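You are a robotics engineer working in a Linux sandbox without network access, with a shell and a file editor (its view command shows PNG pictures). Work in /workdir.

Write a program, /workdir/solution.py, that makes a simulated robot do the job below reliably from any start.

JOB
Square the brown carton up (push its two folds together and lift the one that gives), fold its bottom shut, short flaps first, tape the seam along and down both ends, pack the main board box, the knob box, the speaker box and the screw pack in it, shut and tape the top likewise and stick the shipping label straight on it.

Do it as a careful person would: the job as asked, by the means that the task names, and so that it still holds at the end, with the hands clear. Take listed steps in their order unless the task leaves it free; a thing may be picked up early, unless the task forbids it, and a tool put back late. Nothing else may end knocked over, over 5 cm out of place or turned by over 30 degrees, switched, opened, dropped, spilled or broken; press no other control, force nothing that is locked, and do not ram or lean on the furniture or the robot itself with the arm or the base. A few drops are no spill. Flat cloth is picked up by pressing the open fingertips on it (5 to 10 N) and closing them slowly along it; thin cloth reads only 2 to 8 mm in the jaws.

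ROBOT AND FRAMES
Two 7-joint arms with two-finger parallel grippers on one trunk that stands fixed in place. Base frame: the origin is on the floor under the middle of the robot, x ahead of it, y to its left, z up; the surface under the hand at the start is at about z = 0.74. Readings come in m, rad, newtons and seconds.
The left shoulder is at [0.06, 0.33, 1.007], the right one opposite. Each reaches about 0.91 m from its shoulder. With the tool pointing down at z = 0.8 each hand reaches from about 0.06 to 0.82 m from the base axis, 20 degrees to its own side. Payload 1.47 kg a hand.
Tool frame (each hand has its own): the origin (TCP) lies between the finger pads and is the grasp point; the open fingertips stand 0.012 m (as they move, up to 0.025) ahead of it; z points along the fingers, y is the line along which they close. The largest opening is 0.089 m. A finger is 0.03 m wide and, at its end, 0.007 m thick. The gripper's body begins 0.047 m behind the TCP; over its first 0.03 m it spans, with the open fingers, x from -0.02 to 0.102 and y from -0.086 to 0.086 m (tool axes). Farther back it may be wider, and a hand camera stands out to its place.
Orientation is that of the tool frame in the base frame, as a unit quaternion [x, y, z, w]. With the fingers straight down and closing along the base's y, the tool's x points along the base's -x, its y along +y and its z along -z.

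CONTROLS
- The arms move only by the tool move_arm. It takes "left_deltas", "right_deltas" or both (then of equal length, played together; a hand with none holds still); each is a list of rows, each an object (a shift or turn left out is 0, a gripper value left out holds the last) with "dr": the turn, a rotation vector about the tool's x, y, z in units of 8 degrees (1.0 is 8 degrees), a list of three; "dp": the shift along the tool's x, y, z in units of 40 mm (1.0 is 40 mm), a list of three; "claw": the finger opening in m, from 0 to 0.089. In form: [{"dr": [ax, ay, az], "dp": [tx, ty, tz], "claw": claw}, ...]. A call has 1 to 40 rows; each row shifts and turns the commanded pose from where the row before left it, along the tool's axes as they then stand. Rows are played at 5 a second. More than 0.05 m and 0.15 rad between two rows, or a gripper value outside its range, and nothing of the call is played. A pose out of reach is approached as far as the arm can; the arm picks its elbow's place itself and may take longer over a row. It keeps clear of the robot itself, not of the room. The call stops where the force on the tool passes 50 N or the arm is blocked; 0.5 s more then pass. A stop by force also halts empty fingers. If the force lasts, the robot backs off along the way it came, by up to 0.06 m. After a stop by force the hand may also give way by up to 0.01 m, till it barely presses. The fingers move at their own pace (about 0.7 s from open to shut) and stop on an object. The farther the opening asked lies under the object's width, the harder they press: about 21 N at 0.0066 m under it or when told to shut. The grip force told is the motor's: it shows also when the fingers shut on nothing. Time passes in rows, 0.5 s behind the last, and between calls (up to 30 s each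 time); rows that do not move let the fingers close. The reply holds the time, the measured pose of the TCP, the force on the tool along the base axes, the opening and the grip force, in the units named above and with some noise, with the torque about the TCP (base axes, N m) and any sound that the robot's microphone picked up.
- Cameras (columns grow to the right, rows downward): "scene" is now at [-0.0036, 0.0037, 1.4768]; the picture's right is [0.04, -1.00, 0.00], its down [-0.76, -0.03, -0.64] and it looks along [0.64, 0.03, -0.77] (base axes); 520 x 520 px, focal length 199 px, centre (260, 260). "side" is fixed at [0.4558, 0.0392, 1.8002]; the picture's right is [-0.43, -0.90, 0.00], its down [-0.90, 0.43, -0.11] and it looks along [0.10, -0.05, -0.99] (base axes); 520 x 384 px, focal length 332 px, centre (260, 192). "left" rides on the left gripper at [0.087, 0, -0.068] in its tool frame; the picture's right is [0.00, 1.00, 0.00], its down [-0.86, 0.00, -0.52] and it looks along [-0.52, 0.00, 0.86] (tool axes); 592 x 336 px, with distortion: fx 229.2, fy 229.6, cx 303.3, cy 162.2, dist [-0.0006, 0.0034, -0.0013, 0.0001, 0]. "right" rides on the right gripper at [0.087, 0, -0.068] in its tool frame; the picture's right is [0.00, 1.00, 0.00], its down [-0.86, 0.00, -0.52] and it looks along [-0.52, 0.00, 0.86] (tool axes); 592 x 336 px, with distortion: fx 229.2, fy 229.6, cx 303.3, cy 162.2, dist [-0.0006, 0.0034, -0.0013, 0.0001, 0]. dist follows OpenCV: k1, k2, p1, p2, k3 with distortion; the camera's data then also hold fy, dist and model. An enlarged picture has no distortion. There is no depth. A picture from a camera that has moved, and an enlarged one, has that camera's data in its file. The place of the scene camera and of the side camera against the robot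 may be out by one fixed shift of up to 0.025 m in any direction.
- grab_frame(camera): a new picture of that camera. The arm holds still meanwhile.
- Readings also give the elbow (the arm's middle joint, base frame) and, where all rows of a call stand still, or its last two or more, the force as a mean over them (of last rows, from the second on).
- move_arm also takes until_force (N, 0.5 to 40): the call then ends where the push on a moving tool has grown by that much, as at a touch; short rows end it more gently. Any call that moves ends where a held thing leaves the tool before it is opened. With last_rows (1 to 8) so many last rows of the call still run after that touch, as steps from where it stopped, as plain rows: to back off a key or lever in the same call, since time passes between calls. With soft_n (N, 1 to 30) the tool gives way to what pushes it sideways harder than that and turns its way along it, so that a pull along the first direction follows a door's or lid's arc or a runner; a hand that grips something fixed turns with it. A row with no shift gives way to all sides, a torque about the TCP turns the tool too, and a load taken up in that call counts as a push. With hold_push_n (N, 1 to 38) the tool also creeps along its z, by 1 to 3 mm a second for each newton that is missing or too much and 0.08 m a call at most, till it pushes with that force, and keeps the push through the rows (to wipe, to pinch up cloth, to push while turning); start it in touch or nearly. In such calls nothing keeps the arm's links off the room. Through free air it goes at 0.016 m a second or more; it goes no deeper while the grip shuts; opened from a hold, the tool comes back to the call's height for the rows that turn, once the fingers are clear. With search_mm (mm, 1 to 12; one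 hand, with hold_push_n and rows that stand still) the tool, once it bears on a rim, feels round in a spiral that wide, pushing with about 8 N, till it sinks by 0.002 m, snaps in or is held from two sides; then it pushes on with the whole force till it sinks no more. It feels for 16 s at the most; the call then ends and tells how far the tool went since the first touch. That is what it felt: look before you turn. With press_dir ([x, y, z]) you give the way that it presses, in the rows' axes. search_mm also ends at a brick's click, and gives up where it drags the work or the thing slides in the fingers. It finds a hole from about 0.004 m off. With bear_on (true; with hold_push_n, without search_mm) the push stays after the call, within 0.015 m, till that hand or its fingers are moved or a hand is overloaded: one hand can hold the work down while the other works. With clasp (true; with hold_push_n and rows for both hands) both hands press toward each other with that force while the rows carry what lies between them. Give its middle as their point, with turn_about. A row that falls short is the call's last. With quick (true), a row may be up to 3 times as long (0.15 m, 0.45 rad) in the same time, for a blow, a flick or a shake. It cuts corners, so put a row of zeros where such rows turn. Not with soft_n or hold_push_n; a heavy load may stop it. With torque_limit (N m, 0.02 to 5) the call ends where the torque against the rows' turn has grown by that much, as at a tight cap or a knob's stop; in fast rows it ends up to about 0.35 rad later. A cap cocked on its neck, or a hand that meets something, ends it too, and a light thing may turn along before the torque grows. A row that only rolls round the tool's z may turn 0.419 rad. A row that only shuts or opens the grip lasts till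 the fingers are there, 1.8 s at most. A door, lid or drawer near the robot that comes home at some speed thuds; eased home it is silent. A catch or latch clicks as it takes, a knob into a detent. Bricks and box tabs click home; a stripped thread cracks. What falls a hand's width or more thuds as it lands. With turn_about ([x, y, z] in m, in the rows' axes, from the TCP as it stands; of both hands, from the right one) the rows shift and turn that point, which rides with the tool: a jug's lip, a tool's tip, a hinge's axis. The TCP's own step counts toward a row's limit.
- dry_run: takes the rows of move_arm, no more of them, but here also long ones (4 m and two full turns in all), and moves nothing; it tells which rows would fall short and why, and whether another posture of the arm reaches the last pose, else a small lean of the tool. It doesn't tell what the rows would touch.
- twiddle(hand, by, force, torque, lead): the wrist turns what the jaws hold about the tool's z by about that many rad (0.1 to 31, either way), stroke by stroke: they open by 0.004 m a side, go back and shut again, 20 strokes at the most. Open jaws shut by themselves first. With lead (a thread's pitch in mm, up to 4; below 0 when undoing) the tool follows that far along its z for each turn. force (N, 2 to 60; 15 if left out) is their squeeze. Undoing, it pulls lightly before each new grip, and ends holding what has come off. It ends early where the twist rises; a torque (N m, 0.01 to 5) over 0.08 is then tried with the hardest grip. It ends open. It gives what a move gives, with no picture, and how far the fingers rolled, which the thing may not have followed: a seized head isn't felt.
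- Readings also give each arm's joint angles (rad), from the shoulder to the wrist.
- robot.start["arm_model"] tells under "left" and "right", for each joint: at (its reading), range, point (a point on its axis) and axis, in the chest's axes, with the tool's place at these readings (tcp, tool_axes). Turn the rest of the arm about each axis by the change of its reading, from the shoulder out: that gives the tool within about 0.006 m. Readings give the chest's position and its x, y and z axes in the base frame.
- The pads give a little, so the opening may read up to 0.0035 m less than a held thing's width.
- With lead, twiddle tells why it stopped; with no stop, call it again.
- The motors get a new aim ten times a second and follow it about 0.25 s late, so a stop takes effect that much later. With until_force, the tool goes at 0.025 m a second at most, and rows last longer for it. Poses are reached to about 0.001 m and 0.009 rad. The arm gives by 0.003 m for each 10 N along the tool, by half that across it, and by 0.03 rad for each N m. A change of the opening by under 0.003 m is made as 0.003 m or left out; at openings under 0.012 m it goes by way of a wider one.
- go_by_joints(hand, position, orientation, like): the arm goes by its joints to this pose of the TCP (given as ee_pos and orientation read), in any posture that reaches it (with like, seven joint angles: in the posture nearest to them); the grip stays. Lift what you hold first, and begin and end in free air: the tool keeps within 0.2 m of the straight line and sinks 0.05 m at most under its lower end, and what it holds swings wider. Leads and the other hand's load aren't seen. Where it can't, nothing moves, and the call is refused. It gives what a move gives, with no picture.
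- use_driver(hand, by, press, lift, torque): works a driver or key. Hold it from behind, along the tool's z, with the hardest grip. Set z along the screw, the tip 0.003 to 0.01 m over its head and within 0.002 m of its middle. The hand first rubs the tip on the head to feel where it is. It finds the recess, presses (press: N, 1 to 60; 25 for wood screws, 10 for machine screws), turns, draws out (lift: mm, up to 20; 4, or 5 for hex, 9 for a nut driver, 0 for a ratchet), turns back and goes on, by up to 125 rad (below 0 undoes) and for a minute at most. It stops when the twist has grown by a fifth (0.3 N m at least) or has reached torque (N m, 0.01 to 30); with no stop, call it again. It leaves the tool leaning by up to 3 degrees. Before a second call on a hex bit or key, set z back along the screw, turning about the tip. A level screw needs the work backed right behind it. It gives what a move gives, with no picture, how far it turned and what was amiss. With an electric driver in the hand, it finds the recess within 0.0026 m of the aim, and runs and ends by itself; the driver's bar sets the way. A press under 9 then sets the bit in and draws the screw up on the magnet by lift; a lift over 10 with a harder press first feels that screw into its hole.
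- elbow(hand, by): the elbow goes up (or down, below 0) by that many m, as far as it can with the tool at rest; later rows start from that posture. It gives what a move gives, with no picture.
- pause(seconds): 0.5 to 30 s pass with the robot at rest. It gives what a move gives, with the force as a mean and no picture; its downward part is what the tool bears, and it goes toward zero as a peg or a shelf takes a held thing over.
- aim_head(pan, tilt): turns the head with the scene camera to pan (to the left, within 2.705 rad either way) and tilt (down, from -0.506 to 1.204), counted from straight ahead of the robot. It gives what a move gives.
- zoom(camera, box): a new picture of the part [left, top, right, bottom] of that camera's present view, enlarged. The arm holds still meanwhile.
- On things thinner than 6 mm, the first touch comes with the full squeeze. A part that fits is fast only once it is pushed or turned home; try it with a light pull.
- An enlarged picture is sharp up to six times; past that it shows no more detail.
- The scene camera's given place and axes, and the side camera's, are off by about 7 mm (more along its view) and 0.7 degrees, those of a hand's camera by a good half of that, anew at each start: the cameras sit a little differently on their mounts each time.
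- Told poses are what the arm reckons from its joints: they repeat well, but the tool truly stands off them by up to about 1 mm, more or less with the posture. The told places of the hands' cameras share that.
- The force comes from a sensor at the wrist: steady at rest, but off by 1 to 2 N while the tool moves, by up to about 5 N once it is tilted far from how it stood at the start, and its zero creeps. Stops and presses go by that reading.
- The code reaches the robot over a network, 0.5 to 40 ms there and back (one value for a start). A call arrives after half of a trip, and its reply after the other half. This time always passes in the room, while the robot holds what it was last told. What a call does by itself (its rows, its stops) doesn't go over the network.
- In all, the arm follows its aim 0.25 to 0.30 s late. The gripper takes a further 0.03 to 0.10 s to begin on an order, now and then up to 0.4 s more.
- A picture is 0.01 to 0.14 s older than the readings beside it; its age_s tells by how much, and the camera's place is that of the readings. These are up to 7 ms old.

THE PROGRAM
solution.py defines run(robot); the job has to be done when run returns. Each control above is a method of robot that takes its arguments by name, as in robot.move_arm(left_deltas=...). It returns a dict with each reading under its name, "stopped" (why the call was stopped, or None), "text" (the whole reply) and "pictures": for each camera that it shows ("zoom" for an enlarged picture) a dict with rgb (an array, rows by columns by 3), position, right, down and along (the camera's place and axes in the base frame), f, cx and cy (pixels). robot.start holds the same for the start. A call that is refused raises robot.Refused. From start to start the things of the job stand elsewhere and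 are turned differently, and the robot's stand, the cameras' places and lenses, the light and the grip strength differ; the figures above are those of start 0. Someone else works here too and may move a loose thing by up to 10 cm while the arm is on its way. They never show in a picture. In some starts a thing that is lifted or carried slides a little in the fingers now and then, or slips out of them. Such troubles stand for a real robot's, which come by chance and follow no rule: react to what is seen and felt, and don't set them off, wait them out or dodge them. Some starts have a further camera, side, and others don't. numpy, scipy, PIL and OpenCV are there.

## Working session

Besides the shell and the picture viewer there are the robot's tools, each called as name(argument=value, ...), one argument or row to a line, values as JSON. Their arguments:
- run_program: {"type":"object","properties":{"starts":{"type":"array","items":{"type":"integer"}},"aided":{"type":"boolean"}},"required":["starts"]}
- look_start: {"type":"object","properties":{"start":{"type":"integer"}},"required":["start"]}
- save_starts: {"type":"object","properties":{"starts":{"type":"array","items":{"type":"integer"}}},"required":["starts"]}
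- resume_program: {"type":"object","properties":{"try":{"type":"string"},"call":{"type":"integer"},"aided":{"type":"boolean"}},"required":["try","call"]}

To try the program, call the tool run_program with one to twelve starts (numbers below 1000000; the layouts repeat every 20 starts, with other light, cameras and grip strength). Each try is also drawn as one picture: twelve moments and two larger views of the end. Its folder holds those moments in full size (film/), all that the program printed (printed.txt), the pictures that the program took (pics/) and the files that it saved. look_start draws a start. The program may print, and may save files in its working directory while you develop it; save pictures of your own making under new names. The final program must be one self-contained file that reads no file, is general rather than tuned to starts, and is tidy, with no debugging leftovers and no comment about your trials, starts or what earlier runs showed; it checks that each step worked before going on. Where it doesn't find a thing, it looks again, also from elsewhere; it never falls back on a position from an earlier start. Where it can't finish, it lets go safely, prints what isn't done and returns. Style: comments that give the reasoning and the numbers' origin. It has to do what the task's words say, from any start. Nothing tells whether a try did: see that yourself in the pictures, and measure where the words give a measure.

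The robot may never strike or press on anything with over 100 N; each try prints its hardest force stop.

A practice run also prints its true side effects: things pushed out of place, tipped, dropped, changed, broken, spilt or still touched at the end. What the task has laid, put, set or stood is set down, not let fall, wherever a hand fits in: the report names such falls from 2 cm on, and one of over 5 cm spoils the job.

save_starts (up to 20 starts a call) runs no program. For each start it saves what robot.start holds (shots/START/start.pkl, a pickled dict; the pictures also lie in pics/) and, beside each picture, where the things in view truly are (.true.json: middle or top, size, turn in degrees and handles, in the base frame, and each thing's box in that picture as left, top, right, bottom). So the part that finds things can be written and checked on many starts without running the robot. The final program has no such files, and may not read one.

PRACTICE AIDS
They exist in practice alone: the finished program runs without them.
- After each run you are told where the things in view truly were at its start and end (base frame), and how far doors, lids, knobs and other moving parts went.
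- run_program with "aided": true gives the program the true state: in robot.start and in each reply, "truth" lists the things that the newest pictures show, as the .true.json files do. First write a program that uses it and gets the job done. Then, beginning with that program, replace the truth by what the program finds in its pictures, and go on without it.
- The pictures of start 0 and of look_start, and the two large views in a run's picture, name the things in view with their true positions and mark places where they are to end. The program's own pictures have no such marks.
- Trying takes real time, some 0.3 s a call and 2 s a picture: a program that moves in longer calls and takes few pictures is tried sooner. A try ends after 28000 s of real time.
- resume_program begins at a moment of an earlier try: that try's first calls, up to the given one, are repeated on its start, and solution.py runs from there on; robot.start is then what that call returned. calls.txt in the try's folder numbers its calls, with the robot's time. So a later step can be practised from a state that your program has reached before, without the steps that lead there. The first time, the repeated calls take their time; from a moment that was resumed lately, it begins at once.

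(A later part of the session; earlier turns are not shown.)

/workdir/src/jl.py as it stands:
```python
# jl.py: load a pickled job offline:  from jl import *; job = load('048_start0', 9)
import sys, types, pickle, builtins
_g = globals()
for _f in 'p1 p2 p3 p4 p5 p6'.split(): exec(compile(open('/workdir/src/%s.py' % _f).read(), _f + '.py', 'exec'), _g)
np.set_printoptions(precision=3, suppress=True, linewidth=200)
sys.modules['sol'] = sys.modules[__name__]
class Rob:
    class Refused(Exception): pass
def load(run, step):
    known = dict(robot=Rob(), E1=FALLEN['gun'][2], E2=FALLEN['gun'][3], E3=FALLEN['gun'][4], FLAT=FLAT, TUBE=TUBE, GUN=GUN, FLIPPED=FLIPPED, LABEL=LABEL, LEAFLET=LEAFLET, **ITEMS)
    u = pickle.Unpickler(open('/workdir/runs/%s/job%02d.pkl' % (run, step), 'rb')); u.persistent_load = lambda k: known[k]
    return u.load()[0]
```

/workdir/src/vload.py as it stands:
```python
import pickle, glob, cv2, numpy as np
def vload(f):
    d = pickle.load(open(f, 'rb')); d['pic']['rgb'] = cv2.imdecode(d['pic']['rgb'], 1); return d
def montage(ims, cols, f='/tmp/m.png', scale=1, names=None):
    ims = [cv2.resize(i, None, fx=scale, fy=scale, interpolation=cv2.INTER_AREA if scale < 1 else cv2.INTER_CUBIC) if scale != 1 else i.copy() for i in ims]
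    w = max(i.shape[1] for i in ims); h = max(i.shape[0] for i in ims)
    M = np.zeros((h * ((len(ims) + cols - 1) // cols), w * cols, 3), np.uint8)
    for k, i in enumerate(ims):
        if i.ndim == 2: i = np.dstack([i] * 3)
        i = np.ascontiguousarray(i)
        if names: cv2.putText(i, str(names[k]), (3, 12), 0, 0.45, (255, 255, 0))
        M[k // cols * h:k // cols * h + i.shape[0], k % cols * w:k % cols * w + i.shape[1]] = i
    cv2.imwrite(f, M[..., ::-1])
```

View /tmp/m.png

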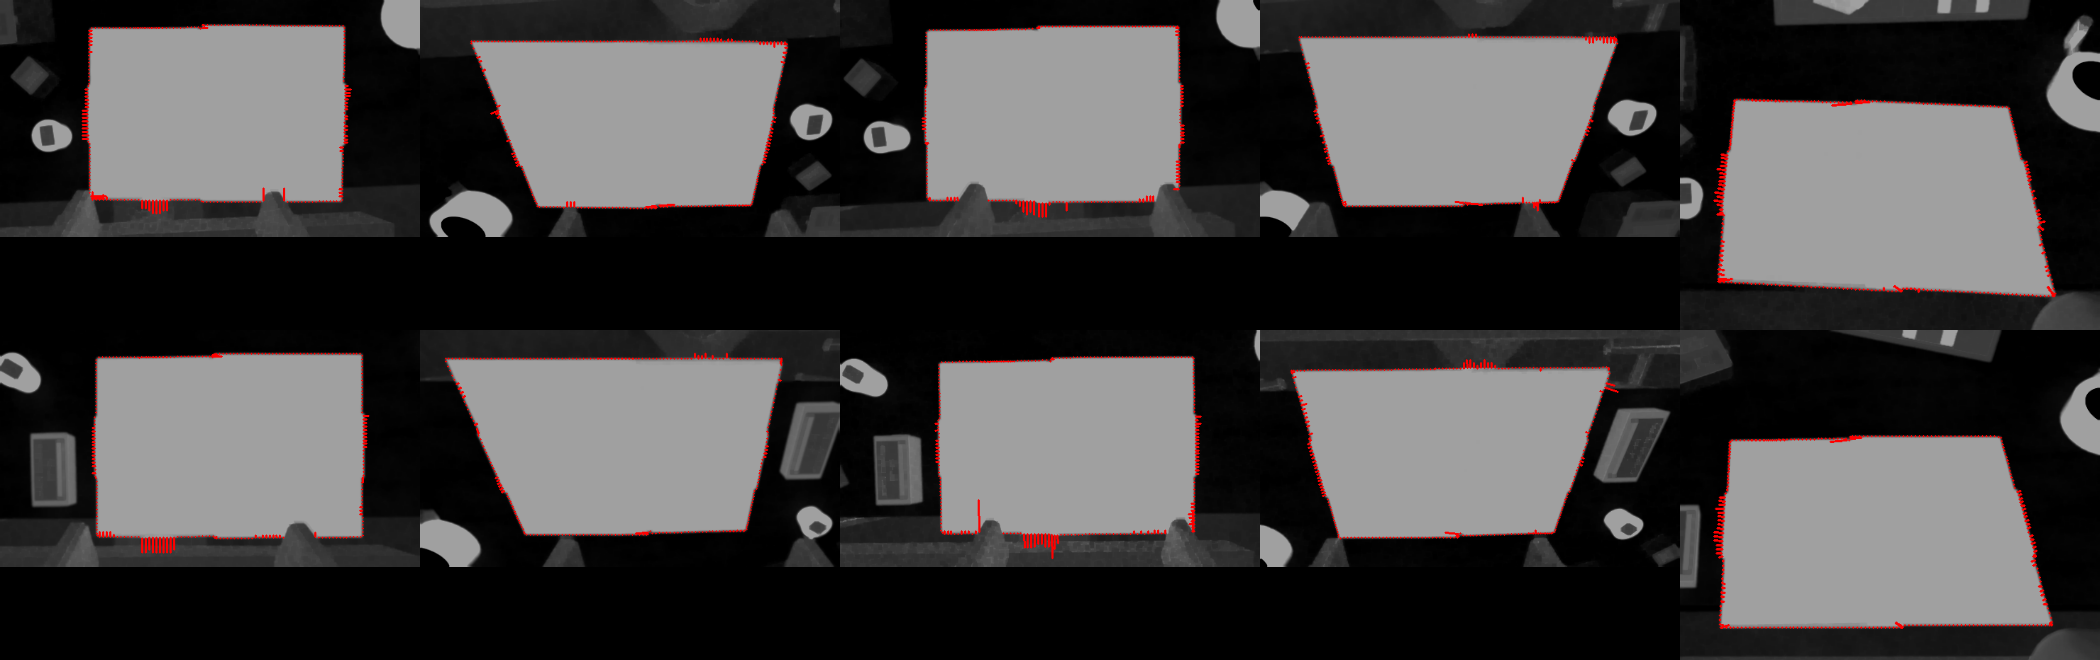

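```bash
cd /workdir; ls; ls src; wc -l src/p*.py
```

```text
dev
layouts.txt
pics
runs
shots
solution.py
src
start0
c1.py
c2.py
cal_load.py
dbg.py
devlog.py
drops.py
dv.sh
dx.sh
ed.py
gv.py
hub.py
hub2.py
jl.py
k5.py
k6.py
layouts.pkl
mf.py
mk.sh
mm.py
mock.py
p1.py
p1_v4.py
p1_v7.py
p2.py
p2_v2.py
p2_v5.py
p2_v6.py
p2_v7.py
p3.py
p3_v4.py
p3_v6.py
p3_v7.py
p4.py
p4_v6.py
p4_v7.py
p5.py
p5_v1.py
p5_v2.py
p5_v3.py
p5_v4.py
p5_v5.py
p5_v6.py
p5_v7.py
p6.py
p6_v7.py
rp.sh
sh.py
sm.sh
t1.py
t2.py
v1.py
v10.py
v2.py
v3.py
v4.py
v5.py
v6.py
v7.py
v8.py
v9.py
vload.py
x1.py
x2.py
x3.py
   165 src/p1.py
   156 src/p1_v4.py
   161 src/p1_v7.py
   330 src/p2.py
   278 src/p2_v2.py
   299 src/p2_v5.py
   310 src/p2_v6.py
   325 src/p2_v7.py
   301 src/p3.py
   282 src/p3_v4.py
   298 src/p3_v6.py
   302 src/p3_v7.py
   166 src/p4.py
   170 src/p4_v6.py
   162 src/p4_v7.py
  1013 src/p5.py
   660 src/p5_v1.py
   662 src/p5_v2.py
   760 src/p5_v3.py
   834 src/p5_v4.py
   921 src/p5_v5.py
   968 src/p5_v6.py
   990 src/p5_v7.py
    19 src/p6.py
    18 src/p6_v7.py
 10550 total
```

```bash
cd /workdir/src; cat p3.py
```

```text
# ---------------------------------------------------------------- things

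# A colour is log(R/B), 2 log(G/sqrt(RB)) and a little of log brightness, each less the table's.
# Shade, exposure and a camera's colour cast drop out of the first two.
BROWN, ORANGE, BLUE = vec(0.74, 0.06, 0), vec(1.35, 0.26, 0), vec(-0.6, -0.03, 0)
WHITE, PINK, GREEN, YELLOW = vec(0.24, -0.05, 0), vec(0.47, -0.61, 0), vec(-0.08, 0.92, 0), vec(1.7, 1.04, 0)
PAPER, DARK = vec(0.19, -0.02, 0.05), vec(0.1, -0.05, -0.13)

# How far a fit may go from its first guess: shifts along x, y and z, turns about them, and leans of y and z toward x.
ON_TABLE = vec(0.05, 0.05, 0, 0, 0, 0.5, 0, 0)
IN_HAND = vec(0.01, 0.002, 0.01, 0, 0, 0, 0, 0)
FLOATING, SKEWED, LEANING = (ON_TABLE + np.eye(8)[i] * spread for i, spread in ((2, 0.05), (6, 0.03), (7, 0.5)))


def box(x, y, z):
    """The corners of a box; a single number stands for plus and minus that."""
    return block(*[(-v, v) if np.isscalar(v) else v for v in (x, y, z)])


def drum(x, y, radius, z):
    return np.array([vec(x, y, level) + radius * heading(a) for a in range(0, 360, 15) for level in z])


class Shape(NamedTuple):
    """What a thing looks like, in its own frame, whose origin is on the table."""
    colour: np.ndarray
    parts: tuple            # convex parts whose common outline is looked for
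    period: float = 180     # it looks the same when turned by this
    vague: tuple = ()       # parts of uncertain place that may hide some of that outline
    bulk: tuple = ()        # parts of other colours, which only count as obstacles
    ground: np.ndarray = vec(0, 0, 0)    # the colour that it is seen against
    give: np.ndarray = ON_TABLE
    slope: float = 0
    rest: Pose = Pose(0 * X, np.eye(3))    # for a thing that has tumbled, where its usual frame is

    @property
    def size(self):
        return np.ptp(np.vstack(self.parts), axis=0)

    @property
    def corners(self):
        return np.vstack(self.parts + self.bulk)

    def solids(self, spot):
        upright = [part - self.slope * part[:, 2:] * X for part in self.parts + self.vague + self.bulk]
        return [Solid(Spot(*spot.pose.carries((low + high) / 2)[:2], spot.yaw), (*(high - low)[:2], high[2]), self.slope)
                for low, high in ((part.min(0), part.max(0)) for part in upright)]


# Sizes are measured on the things. An item's long side is its x.
ITEMS = {'main board box': Shape(PINK, (box(0.0525, 0.026, (0, 0.026)),)),
         'knob box': Shape(WHITE, (box(0.039, 0.021, (0, 0.028)),)),
         'speaker box': Shape(GREEN, (box(0.023, 0.023, (0, 0.03)),), 90),
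         'screw pack': Shape(YELLOW, (drum(0, 0, 0.023, (0, 0.033)),), 15)}


def on_its_side(shape):
    _, width, height = shape.size
    return Shape(shape.colour, (shape.parts[0][:, (0, 2, 1)] + (0, -height / 2, width / 2),))


# The tape gun lies on its side. Its x runs from the handle to the roller, along the handle's middle.
GUN = Shape(BLUE, (box((-0.15, -0.025), 0.0102, (0.0145, 0.0435)), drum(0.037, 0.027, 0.0357, (0.0545,))), 360,
            bulk=(drum(0.037, 0.027, 0.0535, (0, 0.057)), box((0.03, 0.154), (-0.048, 0.005), (0, 0.058))))
ROLL, ROLLER = vec(0.037, 0.027, 0.029), vec(0.1415, -0.036, 0.029)    # their middles; the roller is 0.012 in radius
HUB = Shape(BLUE, (drum(0.0385, 0.0255, 0.0357, (0.0566,)),), ground=ORANGE, give=IN_HAND)    # as seen from close by

# The gun is held just behind its roll, where its weight twists the grip least.
GUN_GRASP, HANDLE = Pose(vec(-0.04, 0, 0.038), frame(-Z, X)), 0.021

# Plate up, it rests tilted onto its handle's end, and the plate hides the front of the handle and most of the hub.
FLIP = Pose(vec(-0.002, 0, 0.056), rot(Y, -4) @ rot(X, 180))
FLIPPED = Shape(BLUE, (FLIP.carries(box((-0.15, -0.04), 0.0102, (0.0145, 0.0435))),
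                       FLIP.carries([p for p in drum(0.037, 0.027, 0.0357, (0.003,)) if p[1] > 0.04])), 360,
                vague=(FLIP.carries(box((-0.037, 0.08), (-0.015, 0.041), (0,))),),
                bulk=tuple(map(FLIP.carries, GUN.bulk)), rest=FLIP)


def on_edge(roll, pitch, height):
    """The gun with its roll upright, and the roll's middle so high over the origin."""
    rest = placing(ROLL, Z * height, rot(Y, pitch) @ rot(X, roll))
    return Shape(BLUE, (rest.carries(GUN.parts[0]),), 360, bulk=tuple(map(rest.carries, GUN.bulk)), rest=rest)


# The ways in which a thing may lie after a fall. On edge, the gun rests on any two of its roll, roller and handle.
FALLEN = {'gun': (GUN, FLIPPED, on_edge(-90, 49, 0.0535), on_edge(-90, -22, 0.0535), on_edge(90, -7, 0.0615)),
          **{name: (shape, on_its_side(shape)) for name, shape in ITEMS.items()}}

# The label lies on the feeder and stands out over its front; x points from its front to its back.
LABEL = Shape(PAPER, (box(0.057, 0.046, (0.075,)),), 360, bulk=(box((-0.033, 0.085), 0.06, (0, 0.075)),), ground=DARK)

# The leaflet leans back from its lower edge. Only its lower part is seen against the table.
SLOPE = 0.51
LEAFLET = Shape(WHITE, (np.vstack([box((SLOPE * z,), 0.21, (z,)) for z in (0, 0.118)]),), 360,
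                vague=(np.vstack([box((SLOPE * z,), 0.21, (z,)) for z in (0.108, 0.265)]),
                       box((0.01, 0.193), 0.21, (0, 0.003))),
                bulk=(np.vstack([box((SLOPE * z, SLOPE * z + 0.1), 0.21, (z,)) for z in (0, 0.265)]),), slope=SLOPE)

# The carton's x runs along its long walls. LONG and WIDE are half its outside, WALL is its height.
LONG, WIDE, WALL, FLAP = 0.119, 0.0935, 0.096, 0.092
END = WALL / 2 + FLAP
# The rim's height over the table: standing on the top flaps, and on the shut bottom. FLOOR is the floor's inside.
UPENDED, UPRIGHT, FLOOR = 0.187, 0.098, 0.008

# Flat, its origin is the middle of the long wall that lies on the table, and the fold at -x is a little raised.
FLAT = Shape(BROWN, (box(0.113, END, (0, 0.003)), box((-0.293, -0.067), END, (0.0105, 0.0135)),
                     np.vstack([box((0.113,), END - 0.004, (0.0065,)), box((-0.063,), END - 0.004, (0.0135,))]),
                     np.vstack([box((-0.117,), END - 0.004, (0,)), box((-0.293,), END - 0.004, (0.007,))]),
                     np.vstack([box((0.115,), WALL / 2, (0, 0.0065)), box((-0.295,), WALL / 2, (0.007, 0.0135))])), 360)
TUBE = Shape(BROWN, (box(LONG - 0.004, END, (0, 2 * WIDE)), box(LONG, END - 0.008, (0.004, 2 * WIDE - 0.004))),
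             give=LEANING)
STUCK_LABEL = Shape(PAPER, (box(0.057, 0.046, (UPRIGHT + 0.002,)),), ground=BROWN)


def standing(rim, shut=False):
    """The carton with its rim so high over the table."""
    flaps = () if shut else (box(LONG + 0.004, WIDE + 0.004, (rim + 0.004, rim + FLAP)),)
    walls = (box(LONG - 0.004, WIDE, (0.001, rim + 0.003 * shut)), box(LONG, WIDE - 0.004, (0.008, rim - 0.002)))
    return Shape(BROWN, walls, vague=flaps, give=SKEWED)


# ---------------------------------------------------------------- seeing

def moved(pose, by):
    lean = np.array([[1, by[6], math.sin(by[7])], [0, 1, 0], [0, 0, math.cos(by[7])]]) if len(by) > 6 else np.eye(3)
    return Pose(pose.carries(by[:3]), pose.R @ Rotation.from_rotvec(by[3:6]).as_matrix() @ lean)


def spot_of(pose):
    return Spot(*pose.p[:2], math.degrees(math.atan2(pose.R[1, 0], pose.R[0, 0])))


def sample(image, uv):
    return cv2.remap(image, np.float32(uv - 0.5), None, cv2.INTER_LINEAR, borderMode=cv2.BORDER_REPLICATE)


class Edges(NamedTuple):
    """Points on a thing's outline, and where the picture shows its edge beside each."""
    local: np.ndarray
    normals: np.ndarray
    seen: np.ndarray
    sharp: np.ndarray

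    def misfit(self, view, pose):
        return ((view.project(pose.carries(self.local)) - self.seen) * self.normals).sum(1)


class View:
    """A picture without distortion. The camera's axes are right, down and along."""

    def __init__(self, picture):
        self.told = self.camera = Pose(vec(*picture['position']),
                                       np.column_stack([picture[k] for k in ('right', 'down', 'along')]))
        self.f, self.centre = picture['f'], vec(picture['cx'], picture['cy'])
        self.size = vec(*picture['rgb'].shape[1::-1])
        r, g, b = np.log(cv2.GaussianBlur(np.float32(picture['rgb']), (0, 0), 0.7) + 4).transpose(2, 0, 1)
        self.colours = np.dstack([r - b, 2 * g - r - b, 0.05 * (r + g + b)])

    def project(self, points):
        local = (points - self.camera.p) @ self.camera.R
        return self.centre + self.f * local[..., :2] / np.maximum(local[..., 2:], 0.01)

    def onto(self, uv, z):
        """Where the rays through these pixels meet the level z."""
        rays = np.hstack([(uv - self.centre) / self.f, np.ones((len(uv), 1))]) @ self.camera.R.T
        return self.camera.p + rays * (z - self.camera.p[2]) / rays[:, 2:]

    def shows(self, uv):
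        return ((uv > 4) & (uv < self.size - 4)).all(-1)

    def scale(self, point):
        """Pixels to a metre, at this point."""
        return self.f / np.linalg.norm(point - self.camera.p)

    def likeness(self, colour, ground=vec(0, 0, 0)):
        apart = np.linalg.norm((self.colours - colour)[..., :2], axis=2)
        return np.float32(np.clip(1.15 - apart / np.linalg.norm(colour - ground), 0, 1))

    def depth(self, shape, point):
        """How far each pixel's colour lies along the way from the ground's to the thing's, with print closed over."""
        way, width = shape.colour - shape.ground, 2 * int(0.003 * self.scale(point)) + 1
        depth = np.float32(np.clip((self.colours - shape.ground) @ way / (way @ way), -0.1, 1.15))
        return cv2.morphologyEx(depth, cv2.MORPH_CLOSE, np.ones((width, width)))

    def outline(self, shape, pose):
        """Points every few pixels along the visible outline, in the thing's frame, with their outward normals."""
        hulls = []
        for part in shape.parts + shape.vague:
            uv = self.project(pose.carries(part))
            order = cv2.convexHull(np.float32(uv), returnPoints=False)[:, 0]
            sides = np.roll(uv[order], -1, 0) - uv[order]
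            lengths = np.linalg.norm(sides, axis=1)
            hulls.append((part[order], uv[order], sides[:, ::-1] * (1, -1) / lengths[:, None], lengths))
        local, normals = [], []
        for corners, _, outward, lengths in hulls[:len(shape.parts)]:
            for a, b, normal, count in zip(corners, np.roll(corners, -1, 0), outward, np.minimum(lengths // 5 + 1, 60)):
                local += [a + (b - a) * (k + 0.5) / count for k in range(int(count))]
                normals += [normal] * int(count)
        local, normals = np.array(local), np.array(normals)
        beside = self.project(pose.carries(local)) + 0.5 * normals
        free = self.shows(beside)
        for _, corners, outward, _ in hulls:
            free &= ((beside[:, None] - corners) * outward).sum(2).max(1) > 0
        return local[free], normals[free]

    def edges(self, shape, pose, reach, depth):
        """Looks across the outline, by reach either way, for the step from the thing's colour to the ground's."""
        local, normals = self.outline(shape, pose)
        if len(local) < 10:
            return None
        uv, span = self.project(pose.carries(local)), max(reach * self.scale(pose.p), 3)
        across = np.arange(-span - 3, span + 3, 0.25)
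        profiles = sample(depth, uv[:, None] + across[:, None] * normals[:, None])
        slope = np.arange(-12, 13) * np.exp(-(np.arange(-12, 13) / 7) ** 2)
        steps = cv2.filter2D(profiles, -1, -2 * slope[None] / abs(slope).sum())
        best = (steps * (1 - 0.5 * abs(across) / span) * (abs(across) <= span)).argmax(1)
        return Edges(local, normals, uv + across[best, None] * normals, steps[np.arange(len(best)), best] > 0.2)

    def fit(self, shape, guess):
        """Moves the outline onto the picture's edges. Returns the pose and the share of the outline borne out."""
        depth, give, by = self.depth(shape, guess.p), shape.give, np.zeros(8)
        for reach in np.geomspace(min(shape.size[:2].min() / 3, 0.04), 0.003, 5):
            edges = self.edges(shape, moved(guess, by * give), reach, depth)
            if edges is None:
                return guess, 0
            slack = max(reach * self.scale(guess.p) / 4, 0.7)
            by = least_squares(lambda t: np.append(edges.misfit(self, moved(guess, t * give)) * edges.sharp / slack, t),
                               by, loss='cauchy', max_nfev=12).x
        pose = moved(guess, by * give)
        near = abs(edges.misfit(self, pose)) < max(0.0025 * self.scale(pose.p), 1.5)
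        inside = sample(self.likeness(shape.colour, shape.ground), (edges.seen - 2 * edges.normals)[None])[0]
        plausible = abs(by[6]) < 5    # a box that is allowed to be very skew fits from any side
        return pose, np.mean(near & edges.sharp & (inside > 0.35)) * plausible

    def search(self, shape, around, radius, yaws, allowed=lambda spot: True):
        """The best fit within radius of around. Unless the thing is plainly there, fits start where a stencil of the
        outline best matches the colour."""
        fits = [self.fit(shape, around.pose)]
        if fits[0][1] > 0.92 and spot_of(fits[0][0]).matches(around, 0.02, 10) and allowed(spot_of(fits[0][0])):
            return fits[0]
        cell, level = shape.size[:2].min() / 12, TABLE + np.vstack(shape.parts)[:, 2].mean()
        rim = int(np.linalg.norm(np.vstack(shape.parts), axis=1).max() / cell) + 4
        steps = np.arange(-int(radius / cell) - rim, int(radius / cell) + rim + 1) * cell
        grid = np.dstack([*np.meshgrid(around[0] + steps, around[1] + steps), np.full((len(steps),) * 2, level)])
        uv = self.project(grid)
        alike = self.likeness(shape.colour, shape.ground) * self.depth(shape, around.pose.p).clip(0, 1)
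        plan = np.float32(sample(alike, uv) * self.shows(uv))
        matches = []
        for yaw in yaws:
            stencil = np.zeros((2 * rim + 1,) * 2, np.float32)
            for part in shape.parts + shape.vague:
                shadow = self.onto(self.project(Spot(*around[:2], yaw).pose.carries(part)), level) - around.pose.p
                cv2.fillConvexPoly(stencil, cv2.convexHull(np.int32(np.round(shadow[:, :2] / cell + rim))), 1)
            border = cv2.dilate(stencil, np.ones((5, 5))) - stencil
            matches.append(cv2.matchTemplate(plan, stencil / stencil.sum() - border / border.sum(), cv2.TM_CCORR))
        matches = np.array(matches)
        while len(fits) < 7 and matches.max() > 0.06:
            turn, row, column = np.unravel_index(matches.argmax(), matches.shape)
            matches[:, max(row - 5, 0):row + 6, max(column - 5, 0):column + 6] = 0
            fits.append(self.fit(shape, Spot(*grid[row + rim, column + rim, :2], yaws[turn]).pose))
        return max([fit for fit in fits if allowed(spot_of(fit[0]))], key=lambda fit: fit[1], default=(None, 0))

    def table_colour(self):
        """The table fills a good third of the work area, and but for the gun's handle nothing there is bluer."""
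        uv = self.project(block(np.arange(0.45, 0.7, 0.01), np.arange(-0.6, 0.35, 0.01), (TABLE,)))
        colours = sample(self.colours, uv[None, self.shows(uv)])[0]
        ranked = colours[colours[:, 0].argsort()]
        return np.median(ranked[len(ranked) // 10:len(ranked) // 3], 0)


def calibrate(views, guess):
    """Finds how each camera sits on its mount from (camera, view) pairs of the flat carton.

    A hand camera's errors change sides when the hand is turned round, so the views together fix the carton's
    place; the carton in turn fixes the scene camera. The spreads are those stated for the cameras."""
    cameras = ('scene',) + HANDS
    spread = np.concatenate([[0.02] * 3, [0.01] * 3] + [[0.003] * 3, [0.005] * 3] * 2 + [ON_TABLE])

    def place(t):
        mounts = dict(zip(cameras, (t * spread)[:18].reshape(3, 6)))
        for camera, view in views:
            view.camera = moved(view.told, mounts[camera])
        return mounts, moved(guess, (t * spread)[18:])

    # Each view is first fitted alone, so that its edges are the right ones whatever its camera's error.
    sights = []
    for _, view in views:
        pose = view.fit(FLAT._replace(give=vec(0.01, 0.01, 0.02, 0.02, 0.02, 0.02, 0, 0)), view.fit(FLAT, guess)[0])[0]
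        sights.append((view, view.edges(FLAT, pose, 0.003, view.depth(FLAT, pose.p))))
    if any(edges is None for _, edges in sights):
        return None, None, 1

    def misfits(t):
        pose = place(t)[1]
        return np.concatenate([edges.misfit(view, pose)[edges.sharp] / view.scale(pose.p) for view, edges in sights])

    t = np.zeros(len(spread))
    for slack in (0.01, 0.002):
        t = least_squares(lambda t: np.append(misfits(t) / slack, t), t, loss='soft_l1').x
    return (*place(t), np.median(abs(misfits(t))))
```

```bash
cd /workdir/src; cat p4.py; cat cal_load.py; cat c1.py c2.py
```

```text
class Scene:
    """Takes the pictures, and keeps where the things were last seen."""

    def __init__(self, bot):
        self.bot, self.shapes, self.spots = bot, {}, {}
        self.whole = {hand: View(bot.last['pictures'][hand]) for hand in HANDS}
        self.rides = {hand: bot.pose(hand).inverse().then(self.whole[hand].told) for hand in HANDS}
        self.mounts = {camera: np.zeros(6) for camera in ('scene',) + HANDS}
        self.tints = {}      # the table's colour in each camera
        self.table = None    # the table's outline
        self.fallen = set()

    def note(self, name, shape, spot):
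        self.shapes[name], self.spots[name], self.bot.solids[name] = shape, spot, shape.solids(spot)
        return spot

    def view(self, camera, points):
        """An enlarged picture of these points; it is sharp up to six times."""
        whole = self.whole[camera]
        if camera in HANDS:
            self.bot.call('pause', seconds=0.5)    # a picture is older than the readings, so the hand has to rest
            whole.camera = self.bot.pose(camera).then(self.rides[camera])
        uv = whole.project(points)
        half = whole.size / 2 * np.clip((np.ptp(uv, axis=0) / whole.size).max(), 1 / 6, 0.98)
        middle = np.clip((uv.min(0) + uv.max(0)) / 2, half, whole.size - half)
        corners = np.append(middle - half, middle + half).clip(0, np.tile(whole.size, 2))
        view = View(self.bot.call('zoom', camera=camera, box=corners.tolist())['pictures']['zoom'])
        view.camera = moved(view.told, self.mounts[camera])
        if camera not in self.tints:
            self.tints[camera] = view.table_colour()
        view.colours -= self.tints[camera]
        return view

    def view_of(self, shape, around, radius, camera='scene'):
        return self.view(camera, np.vstack([around.pose.carries(np.vstack(shape.parts)) + corner
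                                            for corner in box(radius + 0.015, radius + 0.015, (0,))]))

    def margin(self, point):
        """How far inside the table's edge a point lies."""
        return cv2.pointPolygonTest(self.table, (float(point[0]), float(point[1])), True)

    def look(self, name, shape, around, radius, camera='scene', turn=180):
        """Looks for a thing within radius and turn of around. Returns its pose, or None."""
        def allowed(spot):
            others = [] if name in ('carton', 'leaflet') else self.bot.obstacles(name, *ITEMS)
            return (self.margin(spot) > -0.02 and clearance(spot.pose.p + Z * 0.02, others) > 0
                    and abs(wrapped(spot.yaw - around.yaw, shape.period)) < turn + 10)

        def search(shape):
            most = min(turn, shape.period / 2)
            yaws = around.yaw + np.arange(-most, most + 1, 10)
            pose, share = view.search(shape, around, radius, yaws, allowed)
            if name in self.fallen and 0 < share < 0.8 and radius > 0.1:    # a tall thing looks different from there
                pose, share = view.search(shape, spot_of(pose), 0.1, yaws, allowed)
            return pose, share, shape

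        view = self.view_of(shape, around, radius, camera)
        pose, share, shape = max(map(search, FALLEN[name] if name in self.fallen else [shape]), key=lambda fit: fit[1])
        if share < 0.6:    # patches of like colour bear out half of an outline at most
            return None
        if radius > 2 * shape.size.max():    # it was small in that picture
            return self.look(name, shape, spot_of(pose), 0.02, camera, 20)
        spot = spot_of(pose)
        self.note(name, shape, spot._replace(yaw=around.yaw + wrapped(spot.yaw - around.yaw, shape.period)))
        return pose

    def overlook(self, hand, around, height=0.3):
        """Holds a hand's camera straight over a place, or as near to that as the arm reaches and the things allow."""
        arm, point = self.bot.arms[hand], vec(around[0], around[1], TABLE)
        for height in np.arange(height, 0.55, 0.02):
            eye = point + Z * height + arm.pull(point, 0.87 - height / 2)
            pose = Pose(eye, frame(point - eye, np.cross(point - arm.points[1], Z))).then(self.rides[hand].inverse())
            if gap(hand_outline(0.089), [pose], self.bot.obstacles()) > 0.03:
                break
        self.bot.reach(hand, pose)
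        self.bot.grip(hand, 0.089)

    def locate(self, name, shape=None, around=None, radius=0.12, hands=HANDS, turn=180):
        """Finds a thing from the head; failing that with these hands out of the way, and then from above.
        The usual radius covers the 10 cm by which someone may have moved it."""
        shape, around = shape or self.shapes[name], around or self.spots[name]
        pose = self.look(name, shape, around, radius, turn=turn)
        if pose is None and hands:
            self.bot.park(*hands)
            pose = self.look(name, shape, around, radius + 0.1, turn=turn)
        if pose is not None and name in self.fallen:    # how it lies now is seen better from near by
            pose, around = None, self.spots[name]
        places = [(around.x, around.y), *block((0.45, 0.75), (0.25, -0.15, -0.55), (0,))]
        for place in places:
            hand = 'left' if place[1] > -0.1 else 'right'
            if pose is None and hand in hands and hand not in self.bot.held and around.gap(place) < radius + 0.25:
                self.overlook(hand, place, 0.3 + shape.size[2] * 0.6)
                pose = self.look(name, shape, Spot(*place[:2], around.yaw), 0.25, hand, turn)
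                self.bot.park(hand)
        expect(pose is not None, 'the %s is not to be seen' % name)
        self.fallen.discard(name)
        return pose

    def stands(self, name, distance=0.004, angle=2):
        """Whether a thing still stands where it was seen, though arms may hide half of it now."""
        shape, spot = self.shapes[name], self.spots[name]
        pose, share = self.view_of(shape, spot, 0.02).fit(shape, spot.pose)
        return share > 0.3 and spot_of(pose).matches(spot, distance, angle, shape.period)

    def gun_has_slid(self):
        """The right hand's camera looks straight onto the hub of the gun in its jaws. The nose is 2.3 times as far from
        the grip as the hub is, and may be off by 8 mm."""
        meant = self.bot.pose('right').then(GUN_GRASP.inverse())
        pose, share = self.view('right', meant.carries(GUN.corners)).fit(HUB, meant)
        along, _, across = meant.inverse().carries(pose.p)
        print('in hand', round(along, 4), round(across, 4), share)  #DEV
        return share < 0.7 or math.hypot(along, 2.3 * across) > 0.008

    def survey(self):
        """Finds the table and all things on it, and calibrates the cameras. Each search begins in the thing's part of
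        the bench (carton ahead, gun to the right, the rest to the left) and widens from there."""
        bot = self.bot
        bot.call('aim_head', pan=0.0, tilt=0.95)
        bot.park(*HANDS)
        self.whole['scene'] = View(bot.call('grab_frame', camera='scene')['pictures']['scene'])
        self.trace_table()
        # The head's height is known only to some 3 cm. How far off the table the carton seems to lie corrects it.
        pose = self.look('carton', FLAT._replace(give=FLOATING), Spot(0.5, -0.12, 90), 0.25, turn=50)
        if pose is not None:
            self.mounts['scene'][:3] -= (pose.p[2] - TABLE) * self.whole['scene'].told.R[2]
        self.locate('leaflet', LEAFLET, Spot(0.8, -0.15, 0), 0.25, (), turn=30)
        self.locate('carton', FLAT, Spot(0.5, -0.12, 90), 0.25, turn=50)
        self.calibrate()
        self.trace_table()
        self.locate('leaflet', hands=(), turn=10)
        self.locate('label', LABEL, Spot(0.68, 0.12, 0), 0.25, turn=50)
        self.locate('gun', GUN, Spot(0.58, -0.55, 0), 0.22)
        for name, shape in ITEMS.items():
            self.locate(name, shape, Spot(0.56, 0.1, 0), 0.33)

    def trace_table(self):
        """The table's outline is the hull of the large patches of its colour."""
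        grid = block(np.arange(0.1, 1.2, 0.005), np.arange(-1, 0.7, 0.005), (TABLE,)).reshape(220, -1, 3)
        view = self.view('scene', box((0.25, 1), (-0.8, 0.5), (TABLE,)))
        uv = view.project(grid)
        alike = np.linalg.norm(cv2.blur(sample(view.colours, uv), (3, 3)) * (1, 1, 1.8), axis=2) < 0.1
        patches = cv2.morphologyEx(np.uint8(alike & view.shows(uv)), cv2.MORPH_OPEN, np.ones((5, 5)))
        _, labels, stats, _ = cv2.connectedComponentsWithStats(patches)
        large = (stats[labels, cv2.CC_STAT_AREA] > 1000) & (labels > 0)
        expect(large.any(), 'the table is not to be seen')
        self.table = cv2.convexHull(np.float32(grid[large, :2]))

    def calibrate(self):
        """Each hand looks at the flat carton from both sides."""
        self.locate('carton', turn=20)
        spot, views = self.spots['carton'], []
        for hand in HANDS:
            for lean, x, back, height in ((31, -1, 0.1, 0.24), (0, 1, 0.08, 0.27)):
                local = Pose(vec(-0.09 + SIDE[hand] * 0.05, back, height), leaning(Y, lean, x * Y))
                pose = spot.pose.then(local)
                self.bot.reach(hand, pose.shifted(self.bot.arms[hand].pull(pose.p, 0.64)))
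                views.append((hand, self.view_of(FLAT, spot, 0.03, hand)))
            self.bot.park(hand)
        expect(self.stands('carton'), 'the carton has been moved')
        views.append(('scene', self.view_of(FLAT, spot, 0.03)))
        mounts, pose, misfit = calibrate(views, spot.pose)
        expect(misfit < 0.0005, 'the cameras do not agree')
        self.mounts = mounts
        self.note('carton', FLAT, spot_of(pose))
# caches the calibration views and the survey's head views of all batches
exec(open('jl.py').read())
import glob, re, os
def getview(run, n, tints):
    d = pickle.load(open('/workdir/runs/%s/v%03d.pkl' % (run, n), 'rb')); p = d['pic']; p['rgb'] = cv2.imdecode(p['rgb'], 1)
    v = View(p); v.colours -= tints[d['camera']]; return d['camera'], v, {t['name']: t for t in d['truth'] or []}
def tspot(T, n):
    key = {'gun': 'blue tape gun', 'label': 'shipping label', 'carton': 'brown carton'}.get(n, n)
    if key not in T: return None
    t = T[key]; c = t['centre']
    if n == 'carton': return Spot(c[0], c[1], t['yaw'] + 180)
    if n == 'gun': return Spot(*(vec(*c) - 0.017 * heading(t['yaw'] + 90))[:2], t['yaw'])
    return Spot(c[0], c[1], t['yaw'] + 90)
RUNS = sorted(os.path.basename(d) for d in glob.glob('/workdir/runs/06[158]_*'))
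def data(run):
    job = load(run, 1); log = open('/workdir/runs/%s/log.txt' % run).read().split('#1 make')[0]
    pics = sorted(int(f[-7:-4]) for f in glob.glob('/workdir/runs/%s/v0[0-4]*.pkl' % run))
    cams = {n: pickle.load(open('/workdir/runs/%s/v%03d.pkl' % (run, n), 'rb'))['camera'] for n in pics}
    hand = [n for n in pics if cams[n] != 'scene'][:4]; sc = [n for n in pics if n > hand[-1]][1]
    views = [getview(run, n, job.scene.tints) for n in hand + [sc]]
    guess = Spot(*map(float, re.findall(r'carton scene \[(.*?)\]', log)[-1].split()))
    looks = {m[1]: getview(run, int(m[0]), job.scene.tints) for m in re.findall(r'look (\d+) (label|gun|.* box|screw pack) scene \[', log)}
    return job, views, guess, looks
from vload import *
def feat(rgb):
    L = np.log(cv2.GaussianBlur(rgb.astype(np.float32), (0, 0), 0.7) + 4)
    return np.dstack([L[..., 0] - L[..., 2], L[..., 1] - (L[..., 0] + L[..., 2]) / 2, L.mean(2)])
ims = []
for s, k in ((0, 1), (13, 2), (0, 5), (13, 13), (14, 7), (14, 10)):
    f = sorted(glob.glob('../runs/030_start%d/v*.pkl' % s))[k]; d = vload(f); rgb = d['pic']['rgb']
    if rgb.shape[0] == 520: rgb = rgb[:336]
    F = feat(rgb)
    m = (F[..., 0] < -0.05) & (F[..., 0] > -0.5) & (F[..., 2] > 4.3)
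    t = np.median(F[m], 0); print(f, t)
    F = F - t
    ims += [rgb, np.clip(F[..., 0] * 128 + 80, 0, 255).astype(np.uint8), np.clip(F[..., 1] * 250 + 128, 0, 255).astype(np.uint8)]
montage(ims, 3, scale=0.9)
print(d['truth'])
from vload import *
np.set_printoptions(precision=2, suppress=True, linewidth=200)
def feat(rgb):
    L = np.log(cv2.GaussianBlur(rgb.astype(np.float32), (0, 0), 0.7) + 4)
    return np.dstack([L[..., 0] - L[..., 2], L[..., 1] - (L[..., 0] + L[..., 2]) / 2, L.mean(2)])
from scipy.cluster.vq import kmeans2
for s in (0, 13, 14):
  for k in (1, 2, 7, 8, 9, 10, 11, 12, 13):
    f = sorted(glob.glob('../runs/030_start%d/v*.pkl' % s))[k]; d = vload(f); pic = d['pic']
    F = feat(pic['rgb'])
    m = (F[..., 0] < -0.05) & (F[..., 0] > -0.5) & (F[..., 2] > 4.3)
    t = np.median(F[m], 0); F = F - t
    a, g, l = F.transpose(2, 0, 1)
    def med(m):
        m = cv2.erode(m.astype(np.uint8), np.ones((3, 3))) > 0
        return np.median(F[m], 0) if m.sum() > 20 else None
    print(s, f[-14:-4], t, 'cart', med((a > .6) & (a < 1.1) & (abs(g) < .1)), 'pink', med((g < -.15) & (a > .3)), 'green', med((g > .35) & (a < .5)), 'yel', med((g > .35) & (a > 1.2)),
      'blue', med(a < -.4), 'roll', med((a > 1.2) & (g < .3)), 'white', med((a > .15) & (a < .45) & (l > .2)), 'feed', med((l < -.6) & (l > -1.4) & (a < .2) & (a > -.2)))
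```

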